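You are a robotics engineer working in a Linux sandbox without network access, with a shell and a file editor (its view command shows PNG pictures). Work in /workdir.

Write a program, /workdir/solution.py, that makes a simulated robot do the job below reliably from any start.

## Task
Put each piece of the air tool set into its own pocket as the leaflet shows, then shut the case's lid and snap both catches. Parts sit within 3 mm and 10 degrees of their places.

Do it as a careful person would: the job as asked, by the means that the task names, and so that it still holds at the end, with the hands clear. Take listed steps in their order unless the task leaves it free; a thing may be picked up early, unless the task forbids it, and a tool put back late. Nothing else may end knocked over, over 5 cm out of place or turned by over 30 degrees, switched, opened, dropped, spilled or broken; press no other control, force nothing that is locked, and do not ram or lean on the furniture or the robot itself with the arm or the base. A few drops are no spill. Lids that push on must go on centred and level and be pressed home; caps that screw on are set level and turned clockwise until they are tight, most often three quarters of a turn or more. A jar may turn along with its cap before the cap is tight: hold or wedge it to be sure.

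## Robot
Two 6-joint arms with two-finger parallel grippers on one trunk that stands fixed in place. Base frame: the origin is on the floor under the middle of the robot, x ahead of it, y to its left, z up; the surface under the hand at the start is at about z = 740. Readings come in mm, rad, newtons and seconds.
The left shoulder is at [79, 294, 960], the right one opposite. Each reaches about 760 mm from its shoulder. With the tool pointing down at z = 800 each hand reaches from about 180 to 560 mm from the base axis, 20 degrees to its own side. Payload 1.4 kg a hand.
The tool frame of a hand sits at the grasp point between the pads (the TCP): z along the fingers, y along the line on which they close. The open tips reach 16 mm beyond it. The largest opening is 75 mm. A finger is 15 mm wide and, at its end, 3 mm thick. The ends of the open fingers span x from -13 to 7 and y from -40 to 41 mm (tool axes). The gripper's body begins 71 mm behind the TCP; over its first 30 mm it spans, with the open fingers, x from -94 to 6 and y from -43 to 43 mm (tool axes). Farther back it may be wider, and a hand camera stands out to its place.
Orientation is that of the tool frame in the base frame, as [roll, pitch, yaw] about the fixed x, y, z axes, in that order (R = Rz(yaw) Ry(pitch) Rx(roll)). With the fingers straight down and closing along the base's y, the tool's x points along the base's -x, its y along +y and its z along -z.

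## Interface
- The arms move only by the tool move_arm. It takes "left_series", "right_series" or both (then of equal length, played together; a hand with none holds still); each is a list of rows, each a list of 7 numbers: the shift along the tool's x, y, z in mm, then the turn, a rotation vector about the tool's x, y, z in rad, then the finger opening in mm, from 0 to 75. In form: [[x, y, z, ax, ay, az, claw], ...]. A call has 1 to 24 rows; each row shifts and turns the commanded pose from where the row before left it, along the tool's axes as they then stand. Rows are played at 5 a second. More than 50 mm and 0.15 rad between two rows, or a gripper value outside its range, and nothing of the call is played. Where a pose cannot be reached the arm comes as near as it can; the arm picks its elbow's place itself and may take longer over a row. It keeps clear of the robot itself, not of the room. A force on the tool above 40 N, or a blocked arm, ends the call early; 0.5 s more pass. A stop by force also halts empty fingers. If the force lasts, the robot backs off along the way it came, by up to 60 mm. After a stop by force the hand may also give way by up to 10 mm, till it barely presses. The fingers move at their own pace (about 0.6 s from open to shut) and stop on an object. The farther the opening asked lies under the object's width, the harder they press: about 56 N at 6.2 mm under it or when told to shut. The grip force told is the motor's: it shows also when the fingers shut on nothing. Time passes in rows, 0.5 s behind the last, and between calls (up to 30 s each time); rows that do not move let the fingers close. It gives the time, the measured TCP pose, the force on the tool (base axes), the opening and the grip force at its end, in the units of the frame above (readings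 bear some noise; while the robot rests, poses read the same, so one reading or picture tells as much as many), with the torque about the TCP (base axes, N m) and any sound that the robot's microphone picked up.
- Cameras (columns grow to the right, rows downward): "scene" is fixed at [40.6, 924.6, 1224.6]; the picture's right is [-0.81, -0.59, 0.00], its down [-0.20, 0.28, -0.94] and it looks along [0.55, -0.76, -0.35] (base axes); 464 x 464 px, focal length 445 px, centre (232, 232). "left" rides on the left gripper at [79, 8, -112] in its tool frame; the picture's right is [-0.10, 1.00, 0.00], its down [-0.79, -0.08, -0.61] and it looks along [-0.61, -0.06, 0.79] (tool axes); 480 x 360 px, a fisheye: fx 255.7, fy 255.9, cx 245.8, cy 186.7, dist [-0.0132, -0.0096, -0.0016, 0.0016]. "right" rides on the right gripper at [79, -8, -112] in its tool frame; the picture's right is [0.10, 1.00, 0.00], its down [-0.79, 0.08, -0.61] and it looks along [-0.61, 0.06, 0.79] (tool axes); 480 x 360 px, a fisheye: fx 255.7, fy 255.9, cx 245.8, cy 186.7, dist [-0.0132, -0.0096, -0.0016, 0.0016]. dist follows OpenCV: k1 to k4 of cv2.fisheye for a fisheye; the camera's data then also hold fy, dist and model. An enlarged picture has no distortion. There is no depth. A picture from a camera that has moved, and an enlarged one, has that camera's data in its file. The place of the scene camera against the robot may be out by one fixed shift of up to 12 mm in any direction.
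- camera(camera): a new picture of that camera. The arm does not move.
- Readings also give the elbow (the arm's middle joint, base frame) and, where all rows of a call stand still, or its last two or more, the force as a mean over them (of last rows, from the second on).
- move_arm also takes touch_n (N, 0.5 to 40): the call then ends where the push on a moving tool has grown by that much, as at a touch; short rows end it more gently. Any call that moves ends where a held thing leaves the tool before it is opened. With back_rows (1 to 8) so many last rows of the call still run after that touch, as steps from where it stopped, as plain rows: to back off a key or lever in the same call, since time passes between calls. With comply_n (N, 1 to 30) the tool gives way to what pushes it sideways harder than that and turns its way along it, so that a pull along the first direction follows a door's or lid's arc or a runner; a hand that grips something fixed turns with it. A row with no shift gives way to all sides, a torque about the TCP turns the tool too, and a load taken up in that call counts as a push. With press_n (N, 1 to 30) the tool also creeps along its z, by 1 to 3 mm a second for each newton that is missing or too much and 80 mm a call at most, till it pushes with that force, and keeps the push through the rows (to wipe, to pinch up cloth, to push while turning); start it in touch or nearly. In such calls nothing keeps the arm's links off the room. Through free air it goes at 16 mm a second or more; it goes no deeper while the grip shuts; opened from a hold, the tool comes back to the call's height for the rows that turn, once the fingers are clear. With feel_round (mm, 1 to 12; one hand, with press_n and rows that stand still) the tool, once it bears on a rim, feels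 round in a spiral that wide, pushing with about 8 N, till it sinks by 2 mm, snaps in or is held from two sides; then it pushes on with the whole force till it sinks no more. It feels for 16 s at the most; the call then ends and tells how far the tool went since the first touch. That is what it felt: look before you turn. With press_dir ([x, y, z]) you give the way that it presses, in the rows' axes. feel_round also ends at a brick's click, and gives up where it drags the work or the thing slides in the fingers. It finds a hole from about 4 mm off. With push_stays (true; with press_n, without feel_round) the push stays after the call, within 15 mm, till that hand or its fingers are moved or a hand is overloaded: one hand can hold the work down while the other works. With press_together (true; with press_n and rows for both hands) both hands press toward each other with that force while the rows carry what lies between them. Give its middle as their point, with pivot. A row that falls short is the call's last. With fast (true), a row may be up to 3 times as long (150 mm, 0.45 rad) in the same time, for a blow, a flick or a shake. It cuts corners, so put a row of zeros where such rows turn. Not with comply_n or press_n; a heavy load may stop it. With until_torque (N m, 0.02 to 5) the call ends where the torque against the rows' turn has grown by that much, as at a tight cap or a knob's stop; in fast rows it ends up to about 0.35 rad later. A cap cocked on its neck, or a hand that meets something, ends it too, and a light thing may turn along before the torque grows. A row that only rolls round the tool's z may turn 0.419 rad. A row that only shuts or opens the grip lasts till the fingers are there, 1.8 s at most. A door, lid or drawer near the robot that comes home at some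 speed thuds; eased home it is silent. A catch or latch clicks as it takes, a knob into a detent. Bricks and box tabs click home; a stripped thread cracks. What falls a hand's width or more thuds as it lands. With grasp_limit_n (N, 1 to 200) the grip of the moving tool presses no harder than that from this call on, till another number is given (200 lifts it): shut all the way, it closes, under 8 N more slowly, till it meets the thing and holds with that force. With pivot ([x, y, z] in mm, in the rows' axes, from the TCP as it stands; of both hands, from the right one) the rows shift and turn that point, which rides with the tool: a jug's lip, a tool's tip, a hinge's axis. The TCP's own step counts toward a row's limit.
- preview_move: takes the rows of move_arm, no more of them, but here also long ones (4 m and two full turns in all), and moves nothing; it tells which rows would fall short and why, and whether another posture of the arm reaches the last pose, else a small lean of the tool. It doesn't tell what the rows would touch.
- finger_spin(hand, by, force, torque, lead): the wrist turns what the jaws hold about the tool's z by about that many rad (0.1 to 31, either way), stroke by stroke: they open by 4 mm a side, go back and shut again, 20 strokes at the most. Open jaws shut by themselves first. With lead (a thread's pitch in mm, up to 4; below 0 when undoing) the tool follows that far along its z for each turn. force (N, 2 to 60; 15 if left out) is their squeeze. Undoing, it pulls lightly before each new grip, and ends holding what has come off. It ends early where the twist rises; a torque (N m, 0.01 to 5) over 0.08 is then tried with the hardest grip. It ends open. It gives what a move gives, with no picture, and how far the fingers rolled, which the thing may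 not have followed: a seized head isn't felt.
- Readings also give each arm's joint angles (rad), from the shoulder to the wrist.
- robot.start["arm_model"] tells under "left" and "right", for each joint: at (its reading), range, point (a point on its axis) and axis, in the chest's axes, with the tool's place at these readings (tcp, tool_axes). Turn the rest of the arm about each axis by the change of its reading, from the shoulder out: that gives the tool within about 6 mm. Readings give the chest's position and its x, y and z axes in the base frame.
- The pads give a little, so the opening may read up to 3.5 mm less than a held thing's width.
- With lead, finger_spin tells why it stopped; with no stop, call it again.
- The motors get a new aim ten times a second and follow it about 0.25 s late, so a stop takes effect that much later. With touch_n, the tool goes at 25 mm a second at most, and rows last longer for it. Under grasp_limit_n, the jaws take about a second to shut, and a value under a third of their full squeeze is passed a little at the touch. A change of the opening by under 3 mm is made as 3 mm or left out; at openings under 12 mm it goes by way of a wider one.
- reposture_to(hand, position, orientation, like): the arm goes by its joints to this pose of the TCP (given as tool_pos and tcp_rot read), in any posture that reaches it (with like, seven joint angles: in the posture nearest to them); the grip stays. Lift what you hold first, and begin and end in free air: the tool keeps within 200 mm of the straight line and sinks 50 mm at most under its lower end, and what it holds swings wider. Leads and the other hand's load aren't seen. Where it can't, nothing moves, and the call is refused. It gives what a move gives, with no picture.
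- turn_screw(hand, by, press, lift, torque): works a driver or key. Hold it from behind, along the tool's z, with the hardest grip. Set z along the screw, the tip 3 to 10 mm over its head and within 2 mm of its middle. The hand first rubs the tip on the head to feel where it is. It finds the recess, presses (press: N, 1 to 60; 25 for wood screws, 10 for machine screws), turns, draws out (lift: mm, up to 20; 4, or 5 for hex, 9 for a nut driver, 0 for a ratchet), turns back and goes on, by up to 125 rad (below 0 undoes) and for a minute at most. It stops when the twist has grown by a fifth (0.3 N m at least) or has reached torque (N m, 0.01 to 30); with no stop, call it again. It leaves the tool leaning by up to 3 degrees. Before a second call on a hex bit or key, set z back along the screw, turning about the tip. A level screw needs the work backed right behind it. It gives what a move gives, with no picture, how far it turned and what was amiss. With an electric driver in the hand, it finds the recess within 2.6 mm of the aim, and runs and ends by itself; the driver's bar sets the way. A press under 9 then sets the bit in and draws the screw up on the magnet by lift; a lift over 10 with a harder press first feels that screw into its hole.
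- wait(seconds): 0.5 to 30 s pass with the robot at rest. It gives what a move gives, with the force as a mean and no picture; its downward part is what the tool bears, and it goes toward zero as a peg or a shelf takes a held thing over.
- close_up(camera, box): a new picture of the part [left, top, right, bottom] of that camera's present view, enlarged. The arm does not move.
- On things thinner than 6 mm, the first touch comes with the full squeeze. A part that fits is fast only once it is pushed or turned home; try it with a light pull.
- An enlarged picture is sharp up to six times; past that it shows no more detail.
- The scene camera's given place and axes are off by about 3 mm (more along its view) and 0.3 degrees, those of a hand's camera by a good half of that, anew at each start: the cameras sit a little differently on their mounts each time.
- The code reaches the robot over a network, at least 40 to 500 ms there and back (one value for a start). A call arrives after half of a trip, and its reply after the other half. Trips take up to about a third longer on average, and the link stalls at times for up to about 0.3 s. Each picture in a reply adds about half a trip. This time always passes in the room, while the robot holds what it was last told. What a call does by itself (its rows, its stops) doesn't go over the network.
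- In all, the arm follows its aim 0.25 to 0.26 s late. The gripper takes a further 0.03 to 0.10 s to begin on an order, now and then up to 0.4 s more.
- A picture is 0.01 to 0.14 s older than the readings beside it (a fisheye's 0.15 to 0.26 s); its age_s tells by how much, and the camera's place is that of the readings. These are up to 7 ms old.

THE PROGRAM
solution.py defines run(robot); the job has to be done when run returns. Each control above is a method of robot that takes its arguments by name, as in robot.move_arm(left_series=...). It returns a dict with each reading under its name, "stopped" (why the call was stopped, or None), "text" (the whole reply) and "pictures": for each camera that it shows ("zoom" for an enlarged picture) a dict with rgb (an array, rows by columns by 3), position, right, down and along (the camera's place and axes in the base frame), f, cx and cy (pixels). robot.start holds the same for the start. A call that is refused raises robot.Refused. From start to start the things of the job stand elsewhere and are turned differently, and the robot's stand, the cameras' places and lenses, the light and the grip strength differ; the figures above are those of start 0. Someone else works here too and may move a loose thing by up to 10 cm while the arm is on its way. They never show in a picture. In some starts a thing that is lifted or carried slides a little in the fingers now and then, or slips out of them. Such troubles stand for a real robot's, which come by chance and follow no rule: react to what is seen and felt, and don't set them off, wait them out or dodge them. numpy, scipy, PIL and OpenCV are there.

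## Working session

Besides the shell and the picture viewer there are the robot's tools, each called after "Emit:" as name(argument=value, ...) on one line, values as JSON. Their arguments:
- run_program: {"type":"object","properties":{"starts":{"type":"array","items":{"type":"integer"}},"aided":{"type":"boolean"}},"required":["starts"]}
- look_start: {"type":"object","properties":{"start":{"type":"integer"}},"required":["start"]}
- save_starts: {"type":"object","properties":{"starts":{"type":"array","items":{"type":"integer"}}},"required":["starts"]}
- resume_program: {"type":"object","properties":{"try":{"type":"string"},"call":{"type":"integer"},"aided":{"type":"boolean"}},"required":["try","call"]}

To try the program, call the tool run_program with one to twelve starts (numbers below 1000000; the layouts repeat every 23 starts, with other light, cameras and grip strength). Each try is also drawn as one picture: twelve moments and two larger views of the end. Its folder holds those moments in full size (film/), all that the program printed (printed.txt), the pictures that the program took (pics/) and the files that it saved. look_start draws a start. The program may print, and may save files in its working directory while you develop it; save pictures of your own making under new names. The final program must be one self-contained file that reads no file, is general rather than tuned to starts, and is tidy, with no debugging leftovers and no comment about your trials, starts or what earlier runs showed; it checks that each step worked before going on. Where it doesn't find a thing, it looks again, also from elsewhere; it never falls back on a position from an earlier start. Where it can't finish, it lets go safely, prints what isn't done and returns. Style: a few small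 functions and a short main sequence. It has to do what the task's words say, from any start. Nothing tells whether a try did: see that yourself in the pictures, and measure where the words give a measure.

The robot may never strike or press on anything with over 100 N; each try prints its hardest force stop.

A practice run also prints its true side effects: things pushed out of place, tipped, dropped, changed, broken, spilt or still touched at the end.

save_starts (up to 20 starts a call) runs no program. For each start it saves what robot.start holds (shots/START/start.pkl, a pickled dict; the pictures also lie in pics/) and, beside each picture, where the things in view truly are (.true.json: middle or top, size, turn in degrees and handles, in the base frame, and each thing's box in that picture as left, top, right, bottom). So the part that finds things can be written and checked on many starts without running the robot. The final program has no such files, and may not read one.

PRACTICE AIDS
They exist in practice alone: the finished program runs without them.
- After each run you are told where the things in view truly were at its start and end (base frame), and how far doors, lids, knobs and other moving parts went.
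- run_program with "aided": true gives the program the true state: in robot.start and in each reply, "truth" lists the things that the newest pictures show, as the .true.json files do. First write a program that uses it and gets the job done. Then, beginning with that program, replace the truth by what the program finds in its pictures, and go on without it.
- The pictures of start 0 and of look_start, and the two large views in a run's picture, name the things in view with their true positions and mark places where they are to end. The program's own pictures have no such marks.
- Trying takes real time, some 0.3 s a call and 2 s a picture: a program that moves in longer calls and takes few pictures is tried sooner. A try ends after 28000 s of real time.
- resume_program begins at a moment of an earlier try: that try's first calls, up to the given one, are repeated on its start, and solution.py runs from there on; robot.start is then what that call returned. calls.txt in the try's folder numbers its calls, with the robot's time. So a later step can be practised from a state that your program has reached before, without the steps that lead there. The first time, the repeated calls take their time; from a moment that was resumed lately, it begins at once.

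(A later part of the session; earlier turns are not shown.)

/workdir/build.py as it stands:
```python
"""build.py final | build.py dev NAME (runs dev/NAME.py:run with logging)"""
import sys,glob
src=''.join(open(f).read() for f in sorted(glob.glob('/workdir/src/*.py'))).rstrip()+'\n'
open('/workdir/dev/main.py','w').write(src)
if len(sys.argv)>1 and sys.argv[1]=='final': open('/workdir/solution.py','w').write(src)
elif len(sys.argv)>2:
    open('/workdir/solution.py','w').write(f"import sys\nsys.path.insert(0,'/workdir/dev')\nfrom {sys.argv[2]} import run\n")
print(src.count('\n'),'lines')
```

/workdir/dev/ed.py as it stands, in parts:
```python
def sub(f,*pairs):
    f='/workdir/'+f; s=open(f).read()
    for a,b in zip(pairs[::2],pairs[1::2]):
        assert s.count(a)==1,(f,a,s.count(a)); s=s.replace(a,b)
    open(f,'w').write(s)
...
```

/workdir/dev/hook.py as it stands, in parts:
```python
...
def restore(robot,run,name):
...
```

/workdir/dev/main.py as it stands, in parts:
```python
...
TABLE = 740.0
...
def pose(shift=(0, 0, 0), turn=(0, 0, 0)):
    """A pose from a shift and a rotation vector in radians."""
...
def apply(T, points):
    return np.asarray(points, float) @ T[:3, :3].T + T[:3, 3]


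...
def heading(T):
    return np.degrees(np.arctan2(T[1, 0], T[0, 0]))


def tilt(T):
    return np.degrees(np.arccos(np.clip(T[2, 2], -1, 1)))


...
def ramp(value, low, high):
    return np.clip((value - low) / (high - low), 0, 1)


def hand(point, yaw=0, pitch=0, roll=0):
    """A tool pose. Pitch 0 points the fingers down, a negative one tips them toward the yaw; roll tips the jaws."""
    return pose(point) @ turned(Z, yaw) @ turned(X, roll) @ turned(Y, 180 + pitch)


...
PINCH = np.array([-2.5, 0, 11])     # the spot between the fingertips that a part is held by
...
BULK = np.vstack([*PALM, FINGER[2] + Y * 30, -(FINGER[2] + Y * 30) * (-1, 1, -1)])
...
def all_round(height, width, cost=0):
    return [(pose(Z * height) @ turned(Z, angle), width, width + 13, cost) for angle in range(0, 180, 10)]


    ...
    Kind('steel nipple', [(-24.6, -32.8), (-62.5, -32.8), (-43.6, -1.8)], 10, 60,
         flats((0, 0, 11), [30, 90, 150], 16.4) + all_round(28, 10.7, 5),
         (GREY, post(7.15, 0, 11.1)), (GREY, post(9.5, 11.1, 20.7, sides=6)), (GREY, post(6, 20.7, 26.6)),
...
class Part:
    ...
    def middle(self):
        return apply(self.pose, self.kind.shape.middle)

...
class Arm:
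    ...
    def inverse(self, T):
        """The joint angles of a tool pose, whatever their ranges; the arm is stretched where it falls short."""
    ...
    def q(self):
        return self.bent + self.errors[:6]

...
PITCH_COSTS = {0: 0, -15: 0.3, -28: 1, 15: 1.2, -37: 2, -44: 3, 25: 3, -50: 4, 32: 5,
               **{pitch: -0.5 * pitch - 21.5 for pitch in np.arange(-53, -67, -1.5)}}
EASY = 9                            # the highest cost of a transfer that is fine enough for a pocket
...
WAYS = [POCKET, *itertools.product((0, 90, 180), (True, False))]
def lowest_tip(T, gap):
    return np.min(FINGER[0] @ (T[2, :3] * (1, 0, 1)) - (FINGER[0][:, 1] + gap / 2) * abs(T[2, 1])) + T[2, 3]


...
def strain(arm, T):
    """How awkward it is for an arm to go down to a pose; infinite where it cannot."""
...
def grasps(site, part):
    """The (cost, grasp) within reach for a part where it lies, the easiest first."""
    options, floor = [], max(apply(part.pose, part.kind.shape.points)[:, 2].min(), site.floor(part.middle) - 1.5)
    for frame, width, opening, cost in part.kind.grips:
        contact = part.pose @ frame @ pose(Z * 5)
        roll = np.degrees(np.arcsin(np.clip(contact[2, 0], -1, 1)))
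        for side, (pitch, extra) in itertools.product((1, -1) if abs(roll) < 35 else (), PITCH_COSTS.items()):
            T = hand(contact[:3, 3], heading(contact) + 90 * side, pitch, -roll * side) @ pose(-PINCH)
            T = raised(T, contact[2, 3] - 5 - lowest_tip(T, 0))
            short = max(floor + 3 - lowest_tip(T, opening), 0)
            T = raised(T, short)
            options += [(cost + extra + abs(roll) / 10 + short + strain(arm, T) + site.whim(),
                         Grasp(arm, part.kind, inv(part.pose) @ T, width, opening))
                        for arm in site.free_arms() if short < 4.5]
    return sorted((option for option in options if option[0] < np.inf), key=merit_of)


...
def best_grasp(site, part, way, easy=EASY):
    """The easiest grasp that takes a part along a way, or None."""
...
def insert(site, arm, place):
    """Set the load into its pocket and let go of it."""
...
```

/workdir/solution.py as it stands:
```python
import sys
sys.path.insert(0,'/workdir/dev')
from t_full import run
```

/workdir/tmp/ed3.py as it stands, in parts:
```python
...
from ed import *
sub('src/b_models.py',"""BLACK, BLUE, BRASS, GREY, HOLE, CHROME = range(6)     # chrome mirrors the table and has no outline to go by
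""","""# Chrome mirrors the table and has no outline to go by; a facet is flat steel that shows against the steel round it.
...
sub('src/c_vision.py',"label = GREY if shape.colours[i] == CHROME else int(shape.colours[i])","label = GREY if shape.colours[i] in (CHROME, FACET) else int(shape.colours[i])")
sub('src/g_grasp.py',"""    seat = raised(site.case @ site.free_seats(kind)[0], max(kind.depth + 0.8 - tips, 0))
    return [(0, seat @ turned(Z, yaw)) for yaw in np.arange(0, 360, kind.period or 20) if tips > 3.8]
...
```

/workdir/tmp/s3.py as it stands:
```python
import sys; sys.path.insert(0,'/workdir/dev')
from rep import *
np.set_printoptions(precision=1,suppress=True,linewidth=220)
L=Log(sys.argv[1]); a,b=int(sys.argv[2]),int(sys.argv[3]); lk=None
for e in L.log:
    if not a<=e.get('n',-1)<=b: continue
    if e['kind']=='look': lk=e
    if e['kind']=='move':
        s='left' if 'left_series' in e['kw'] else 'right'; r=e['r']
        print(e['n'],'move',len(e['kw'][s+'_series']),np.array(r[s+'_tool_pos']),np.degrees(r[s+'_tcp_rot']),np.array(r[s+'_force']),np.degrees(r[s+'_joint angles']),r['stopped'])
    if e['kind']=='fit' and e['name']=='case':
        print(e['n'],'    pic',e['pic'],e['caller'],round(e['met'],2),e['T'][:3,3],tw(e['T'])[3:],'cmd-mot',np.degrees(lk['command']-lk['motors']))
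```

View /workdir/tmp/a.png

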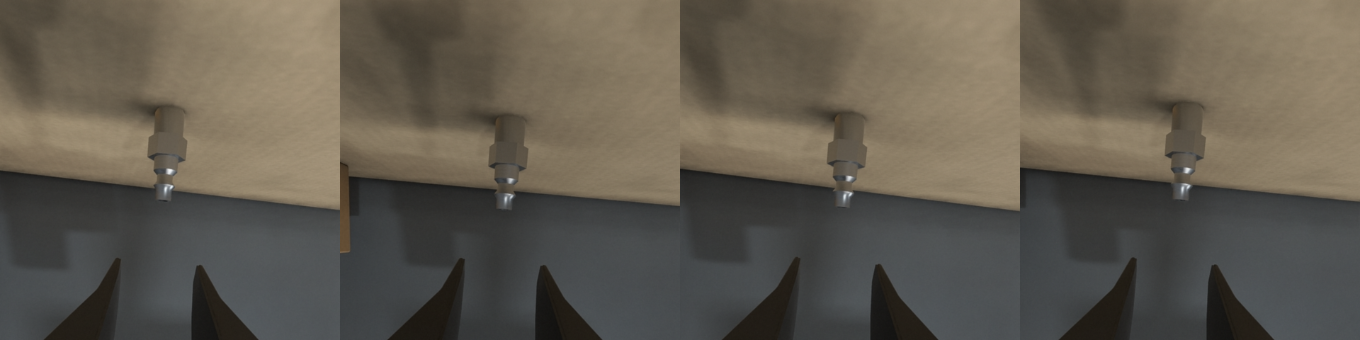

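```bash
cd /workdir && cat dev/t_res.py; cat src/a_base.py | sed -n 1,89p; sed -n 225,240p runs/061_start83/calls.txt | cut -c1-150
```

```text
"""go on from a checkpoint: tmp/res.txt holds 'run call kinds...'"""
from hook import *
from main import *
import main
def go(robot):
    run_,ck,*names=open('/workdir/tmp/res.txt').read().split()
    site=restore(robot,run_,ck)
    for name in names:
        kind=next(k for k in KINDS if name in k.name)
        say('DONE',name,main.insist(site,main.pack,kind),show=True)
run=wrap(go)
"""Pack the air tool set into its case, shut the lid and snap both catches.

Lengths are in mm. A pose is a 4 x 4 matrix, in the base frame unless its use says otherwise.
"""
import contextlib
import itertools
import math
from dataclasses import dataclass, field, replace

import cv2
import numpy as np
from numpy.linalg import inv, norm
from scipy import fft
from scipy.ndimage import map_coordinates
from scipy.optimize import least_squares
from scipy.spatial import ConvexHull
from scipy.spatial.transform import Rotation

TABLE = 740.0
X, Y, Z = np.eye(3)


class Trouble(Exception):
    """A step did not go as planned."""


# ---------------------------------------------------------------- geometry

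def pose(shift=(0, 0, 0), turn=(0, 0, 0)):
    """A pose from a shift and a rotation vector in radians."""
    angle = math.hypot(*turn)
    x, y, z = (float(part) / (angle or 1) for part in turn)
    c, s, k = math.cos(angle), math.sin(angle), 1 - math.cos(angle)
    return np.array([(x * x * k + c, x * y * k - z * s, x * z * k + y * s, shift[0]),
                     (x * y * k + z * s, y * y * k + c, y * z * k - x * s, shift[1]),
                     (x * z * k - y * s, y * z * k + x * s, z * z * k + c, shift[2]), (0, 0, 0, 1)], float)


def turned(axis, degrees):
    return pose(turn=axis * math.radians(degrees))


def apply(T, points):
    return np.asarray(points, float) @ T[:3, :3].T + T[:3, 3]


def twist(T):
    """The shift and the rotation vector of a pose, as six numbers."""
    return np.r_[T[:3, 3], cv2.Rodrigues(T[:3, :3])[0].ravel()]


def blend(A, B, share):
    """The pose that share of the straight way from A to B."""
    step = twist(inv(A) @ B) * share
    return A @ pose(step[:3], step[3:])


def distance(A, B):
    return norm(A[:3, 3] - B[:3, 3])


def merit_of(entry):
    return entry[0]


def heading(T):
    return np.degrees(np.arctan2(T[1, 0], T[0, 0]))


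def tilt(T):
    return np.degrees(np.arccos(np.clip(T[2, 2], -1, 1)))


def unit(vectors):
    return vectors / (norm(vectors, axis=-1, keepdims=True) + 1e-12)


def ramp(value, low, high):
    return np.clip((value - low) / (high - low), 0, 1)


def hand(point, yaw=0, pitch=0, roll=0):
    """A tool pose. Pitch 0 points the fingers down, a negative one tips them toward the yaw; roll tips the jaws."""
    return pose(point) @ turned(Z, yaw) @ turned(X, roll) @ turned(Y, 180 + pitch)


def raised(T, height):
    return pose(Z * height) @ T

225 500.4 s close_up
226 502.0 s move_arm
227 504.9 s move_arm
228 506.4 s move_arm
229 506.5 s close_up
230 528.5 s move_arm
231 529.5 s move_arm
232 529.6 s close_up
233 547.0 s move_arm
234 547.1 s close_up
235 564.7 s move_arm
236 564.8 s close_up
237 577.9 s move_arm
238 578.0 s close_up
239 591.5 s move_arm
240 591.6 s close_up
```

```bash
cd /workdir && export OMP_NUM_THREADS=1 OPENBLAS_NUM_THREADS=1 && cp -r src tmp/src_061 && python3 - <<'E'
import sys; sys.path.insert(0,'dev')
from ed import *
sub('src/g_grasp.py',"np.arange(-53, -67, -1.5)}}","(*np.arange(-53, -62, -1.5), *np.arange(-62, -68, -0.75))}}")
sub('src/b_models.py',"all_round(28, 10.7, 5),","all_round(28, 10.7, 5) + all_round(30.5, 10.7, 13),")
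sub('src/g_grasp.py',"""            T = hand(contact[:3, 3], heading(contact) + 90 * side, pitch, -roll * side) @ pose(-PINCH)
""","""            pinch = PINCH + 2 * Z * ramp(-pitch, 64, 66)      # at the end of the reach, with the very tips
            T = hand(contact[:3, 3], heading(contact) + 90 * side, pitch, -roll * side) @ pose(-pinch)
""")
E
python3 build.py dev t_res; cat > tmp/u3.py <<'E'
import sys; sys.path.insert(0,'/workdir/dev')
from hook import *
from main import *
site=restore(None,'061_start83','232')
arm=site.arms[1]
part=[p for p in site.loose if 'nipple' in p.kind.name][0]
P=part.pose
for d in (-6,-3,0,2,4,5,6,7,8,9,10,11,12):
    part.pose=pose(X*d)@P; t=time.time()
    g=None
    for way in WAYS:
        g=best_grasp(site,part,way)
        if g: break
    if g:
        T=part.pose@g.hold; q=arm.inverse(T)
        print(part.middle[0],way,'pitch',tilt(T)-180,'tip',lowest_tip(T,0)-740,'axis',apply(inv(T),part.middle*(1,1,0)+Z*774),'q2',q[2],'belly',np.min(BULK @ T[2, :3]) + T[2, 3] - TABLE,'strain',strain(arm,T),time.time()-t)
    else: print(part.middle[0],None)
E
./py tmp/u3.py
```

```text
2140 lines
>> 781.26 (0, True) pitch -62.00 tip 28.00 axis [-0.1 -0.1 12.3] q2 0.57 belly 7.77 strain 8.25 3.46
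>> 784.26 (0, True) pitch -62.00 tip 28.00 axis [-0.1 -0.1 12.3] q2 0.49 belly 7.77 strain 12.46 3.55
>> 787.26 (0, True) pitch -63.50 tip 28.00 axis [-0.1 -0.1 12.2] q2 0.51 belly 3.38 strain 15.60 3.19
>> 789.26 (0, True) pitch -64.25 tip 28.00 axis [-0.2 -0.1 12.4] q2 0.50 belly 1.20 strain 17.85 2.99
>> 791.26 (0, True) pitch -65.00 tip 30.50 axis [ 1.8 -0.1 14. ] q2 0.52 belly 1.52 strain 16.65 3.31
>> 792.26 (0, True) pitch -65.00 tip 30.50 axis [ 1.8 -0.1 14. ] q2 0.49 belly 1.52 strain 18.38 2.85
>> 793.26 (0, True) pitch -65.00 tip 30.50 axis [ 1.8 -0.1 14. ] q2 0.46 belly 1.52 strain 22.01 3.25
>> 794.26 None
>> 795.26 None
>> 796.26 None
>> 797.26 None
>> 798.26 None
>> 799.26 None
```

```bash
cd /workdir && export OMP_NUM_THREADS=1 OPENBLAS_NUM_THREADS=1 && python3 - <<'E'
import sys; sys.path.insert(0,'dev')
from ed import *
sub('src/g_grasp.py',"*np.arange(-62, -68, -0.75))}}","*np.arange(-62, -67, -0.7))}}")
sub('src/b_models.py',"all_round(30.5, 10.7, 13),","all_round(31.3, 10.7, 13),")
sub('src/g_grasp.py',"pinch = PINCH + 2 * Z * ramp(-pitch, 64, 66)      # at the end of the reach, with the very tips","pinch = PINCH + 3 * Z * ramp(-pitch, 64, 65.5)      # at the end of the reach, the very tips serve")
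E
python3 build.py dev t_res; ./py tmp/u3.py; echo "061_start83 229 nipple" > tmp/res.txt
```

```text
2140 lines
>> 781.26 (0, True) pitch -62.00 tip 28.00 axis [-0.1 -0.1 12.3] q2 0.57 belly 7.77 strain 8.25 3.57
>> 784.26 (0, True) pitch -62.00 tip 28.00 axis [-0.1 -0.1 12.3] q2 0.49 belly 7.77 strain 12.46 3.11
>> 787.26 (0, True) pitch -63.40 tip 31.30 axis [ 2.8 -0.1 13.7] q2 0.51 belly 6.98 strain 12.01 3.51
>> 789.26 (0, True) pitch -64.10 tip 31.30 axis [ 2.8 -0.1 13.8] q2 0.50 belly 4.93 strain 14.37 3.29
>> 791.26 (0, True) pitch -64.80 tip 31.30 axis [ 2.3 -0.1 14.9] q2 0.52 belly 2.90 strain 15.05 3.23
>> 792.26 (0, True) pitch -64.80 tip 31.30 axis [ 2.3 -0.1 14.9] q2 0.50 belly 2.90 strain 16.67 3.01
>> 793.26 (0, True) pitch -65.50 tip 31.30 axis [ 1.8 -0.1 16. ] q2 0.55 belly 0.87 strain 16.07 3.24
>> 794.26 (0, True) pitch -65.50 tip 31.30 axis [ 1.8 -0.1 16. ] q2 0.52 belly 0.87 strain 17.32 2.76
>> 795.26 (0, True) pitch -65.50 tip 31.30 axis [ 1.8 -0.1 16. ] q2 0.49 belly 0.87 strain 19.06 2.98
>> 796.26 (0, True) pitch -65.50 tip 31.30 axis [ 1.8 -0.1 16. ] q2 0.46 belly 0.87 strain 22.76 3.22
>> 797.26 None
>> 798.26 None
>> 799.26 None
```

Emit:
resume_program(try="061_start83", call=229, aided=true)

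```text
start 83: the program ran to its end; ended at 652 s after 62 calls; force stops 0; side effects: none; picture: runs/062_start83/film.png
truly, at the start (base frame, mm): blow gun middle [579.0, 314.0, 751.0], turned 63.0 degrees; dial gauge middle [639.0, -84.0, 752.0], turned -153.0 degrees; thread tape roll middle [412.0, -430.0, 749.0], turned -147.0 degrees; tire chuck middle [310.0, 354.0, 749.0], turned -95.0 degrees; quick coupler middle [477.0, -158.0, 762.0], turned -91.0 degrees; hex reducer middle [295.0, 128.0, 755.0], turned -114.0 degrees; quick coupler middle [649.0, -208.0, 762.0], turned -14.0 degrees; hex reducer middle [539.0, -292.0, 755.0], turned 32.0 degrees; steel nipple middle [787.0, -264.0, 760.0], turned 129.0 degrees; steel nipple middle [505.0, -355.0, 760.0], turned 37.0 degrees; steel nipple middle [338.0, -183.0, 760.0], turned 103.0 degrees; tee connector middle [434.0, 422.0, 748.0], turned 59.0 degrees; elbow connector middle [530.0, 457.0, 748.0], turned -12.0 degrees; straight connector middle [428.0, 256.0, 748.0], turned -38.0 degrees; left case catch middle [346.0, 135.0, 757.0], turned to 60.0 degrees (shut 0.0, open 60.0); air tool case middle [452.0, 50.0, 752.0], turned -90.0 degrees
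truly, at the end (base frame, mm): blow gun middle [484.0, 113.0, 766.0], turned -90.0 degrees; dial gauge middle [639.0, -84.0, 752.0], turned -153.0 degrees; thread tape roll middle [412.0, -430.0, 749.0], turned -147.0 degrees; tire chuck middle [392.0, 123.0, 768.0], turned -90.0 degrees; quick coupler middle [477.0, -158.0, 762.0], turned -91.0 degrees; hex reducer middle [295.0, 128.0, 755.0], turned -114.0 degrees; quick coupler middle [649.0, -208.0, 762.0], turned -14.0 degrees; hex reducer middle [539.0, -292.0, 755.0], turned 32.0 degrees; steel nipple middle [411.0, 47.0, 774.0], turned -90.0 degrees; steel nipple middle [392.0, 17.0, 774.0], turned 90.0 degrees; steel nipple middle [430.0, 17.0, 774.0], turned 150.0 degrees; tee connector middle [473.0, 91.0, 767.0], turned -90.0 degrees; elbow connector middle [429.0, 87.0, 767.0], turned -90.0 degrees; straight connector middle [425.0, 148.0, 767.0], turned -90.0 degrees; air tool case middle [452.0, 50.0, 752.0], turned -90.0 degrees; right case catch middle [346.0, -35.0, 757.0], turned to 60.0 degrees (shut 0.0, open 60.0)
truly, parts that move: left case catch turns from 0 (shut) to 60 (open) degrees: 60 at the start, 60 to 60 on the way, 60 at the end; right case catch turns from 0 (shut) to 60 (open) degrees: 60 at the start, 60 to 60 on the way, 60 at the end; clear case lid turns from 0 (shut) to 108 (open) degrees: 108 at the start, 108 to 108 on the way, 108 at the end
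DONE nipple True
real 63.89 cpu 23.18 calls 291 pics 20
```

```bash
cd /workdir && export OMP_NUM_THREADS=1 OPENBLAS_NUM_THREADS=1 && X="reply: None" W=200 ./n 062_start83 | head -30; ./py tmp/s3.py 062_start83 229 250 2>&1 | cut -c1-220 | head -40; ls runs/062_start83/pics | head
```

```text
[232] again pic 1 steel nipple (array([9.7, 0.7, 0. ]), 2)
[234] again pic 2 steel nipple (array([-0.8, -0.6, 0. ]), -3)
[234] PICK steel nipple right [ 793.3 -267.2 760.5] z0 0.00 yaw -3 pitch -65 tilt 1 w 10.70 t 523.90
[241] load pic 4 met 0.67 n 36 gap 9.60 grip [ 2.3 -0.7 -0.3 -1.6 7.7 -0.8]
[241] SET DOWN [ 577.1 -397.2] -30.00 tilt 90
[244] load pic 5 met 0.63 n 2 gap 9.60 grip [ 2.3 -0.7 -0.3 -1.6 7.7 -0.8]
[250] again pic 6 steel nipple (array([ 2.4, -4.2, 0. ]), -6)
[250] PICK steel nipple right [ 569.3 -419.2 749. ] z0 8.64 yaw 47 pitch -43 tilt 89 w 10.70 t 568.60
[256] load pic 8 met 0.94 n 1 gap 9.60 grip [-0.7 0. -1. 1.2 -0.2 -1.3]
[256] SET DOWN [ 521.9 -415. ] 101.70 tilt 0
[259] load pic 9 met 0.91 n 2 gap 9.60 grip [-0.7 0. -1. 1.2 -0.2 -1.3]
[264] again pic 10 steel nipple (array([ 0.6, -1.5, 0. ]), 0)
[264] PICK steel nipple right [ 522.5 -416.5 760.5] z0 0.00 yaw -18 pitch -15 tilt 0 w 16.40 t 606.30
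[271] load pic 12 met 0.81 n 1 gap 15.60 grip [-1.3 0.1 -0.6 0.1 -0.2 0.3]
[271] INSERT yaw 61 pitch -15 q [0.77, 1.0, 1.14, 0.75, 1.5, -0.28] z -9.25
[274] load pic 13 met 0.93 n 2 gap 15.60 grip [-1.3 0.1 -0.6 0.1 -0.2 0.3]
[274] case met 0.92 miss [ 3. 2.3 24.5 0.5 -0.3 -0. ] z 15.23 znom 15.57 mid [-46.5 -3.9 35.8] TRUE [-45. -5. 37.] yaw 0 tilt 1 case [452.0, 
[276] case met 0.93 miss [-2.3 0.2 8.5 -0.4 0.3 -0.2] z -0.77 znom -0.43 mid [-41.4 -2.1 19.8] TRUE [-40. -4. 20.] yaw 0 tilt 0 case [452.0, 
[278] load pic 15 met 0.92 n 2 gap 15.60 grip [-1. 0.1 -1.1 0.1 -0.2 0.3]
[278] case met 0.96 miss [-2.7 -0.1 24.6 -0.3 0.2 -0.2] z 15.35 znom 15.30 mid [-41. -1.8 35.9] TRUE [-39. -3. 36.] yaw 0 tilt 0 case [452.0, 
[280] case met 0.93 miss [ 1.6 -1.3 9. 0. 0.1 0.5] z -0.30 znom -0.34 mid [-45.2 -0.5 20.2] TRUE [-43. -2. 20.] yaw 0 tilt 0 case [452.0, 
[282] load pic 17 met 0.93 n 2 gap 15.60 grip [-0.9 0.1 -1.3 0.1 -0.2 0.3]
[282] case met 0.93 miss [ 2.6 -0.2 20.9 0.4 -0.3 0.5] z 11.65 znom 11.44 mid [-46.1 -1.4 32.2] TRUE [-44. -2. 32.] yaw 0 tilt 1 case [452.0, 
[284] case met 0.94 miss [-0.8 0.1 3. -0.2 0.2 -0. ] z -6.28 znom -6.48 mid [-42.9 -2. 14.2] TRUE [-41. -3. 14.] yaw 0 tilt 0 case [452.0, 
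[286] case met 0.95 miss [-0.5 0.1 -0.3 -0.2 0.2 -0. ] z -9.53 znom -9.72 mid [-43.2 -1.9 11. ] TRUE [-41. -3. 11.] yaw 0 tilt 0 case [452.0, 
[291] SEATED pic 20 steel nipple met 0.83 [-0.2 0.7 0.1] mid [-43.6 -1.8 10.5] TRUE [-41. -3. 10.] yaw 0 tilt 0 case [452.0, 
[291] DONE nipple True
[291] real 63.89 cpu 23.18 calls 291 pics 20
230 move 24 [ 781.3 -266.2  822.1] [-176.2   61.3 -170.3] [1.7 0.9 0.8] [ 2.3 81.4  0.  27.8  9.5 87.4 -3.5] None
231 move 2 [ 781.3 -266.3  822. ] [-176.2   61.3 -170.3] [0.8 0.4 0.8] [ 2.3 81.4  0.  27.8  9.5 87.4 -3.5] None
233 move 10 [ 783.9 -260.6  815.4] [-176.2   63.9 -177.6] [-6. -1.  1.] [ 4.4 80.6  0.  32.9  2.7 95.6  0.9] None
235 move 10 [ 786.  -260.7  807.9] [-175.4   64.4  179.4] [-3.5 -0.8  1.7] [ 5.2 83.4  0.  29.2  3.3 99.8  2.5] None
237 move 24 [ 785.9 -263.8  780.2] [-174.9   64.2 -177.2] [-2.   0.1  0.8] [ 4.3 86.6  0.  28.9  0.4 96.5  0.7] None
238 move 16 [ 784.2 -264.2  777.4] [-175.1   64.8 -177.2] [-5.6  0.   2. ] [ 4.2 85.1  0.  33.1 -3.  96.1  0.6] None
239 move 3 [ 784.9 -264.3  777.2] [-175.    64.5 -177.1] [-0.4  0.1  1.1] [ 4.2 85.9  0.  31.2 -1.6 96.1  0.5] None
240 move 11 [ 779.9 -265.9  778.9] [-174.3   62.6 -176.8] [ 2.6  0.2 -3. ] [ 4.2 84.4  0.  32.6  0.4 96.5  0.4] None
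242 move 24 [ 583.5 -396.5  821.5] [173.2 -15.4  70.9] [-10.7   5.    0.3] [-19.8  60.6   0.   53.9  58.7  74.6  91.1] None
243 move 6 [ 551.  -425.7  778.6] [-177.2  -15.5   60. ] [1.4 0.6 1.8] [-24.2  64.6   0.   55.8  60.9  74.3  95.2] None
245 move 11 [ 553.5 -426.7  761.9] [-177.9  -16.1   60.3] [ 1.2 -0.4  2.8] [-24.4  66.5   0.   56.3  57.8  73.8  95. ] None
246 move 3 [ 553.6 -427.2  759.2] [-178.1  -15.8   60. ] [-0.6  0.5  2.4] [-24.4  66.4   0.   56.9  57.1  74.   95.3] None
247 move 8 [ 553.4 -426.7  796. ] [-177.7  -15.7   60. ] [ 0.4  0.4 -1.6] [-24.3  63.4   0.   54.2  63.2  74.2  95.3] None
248 move 24 [ 524.6 -414.4  811. ] [ 153.6   26.7 -165.2] [-7.5  3.6 -0.6] [-22.9  58.9   0.   58.3  59.4  53.3 -42.9] None
249 move 9 [ 554.1 -426.4  789.1] [-179.9   42.6 -119.3] [-0.1  0.8  1. ] [-23.3  59.7   0.   62.1  52.5  47.7 -81.8] None
266_zoom.json
266_zoom.png
270_zoom.json
270_zoom.png
272_zoom.json
272_zoom.png
274_zoom.json
274_zoom.png
279_zoom.json
279_zoom.png
```

```bash
cd /workdir && python3 build.py dev t_full
```

```text
2140 lines
```

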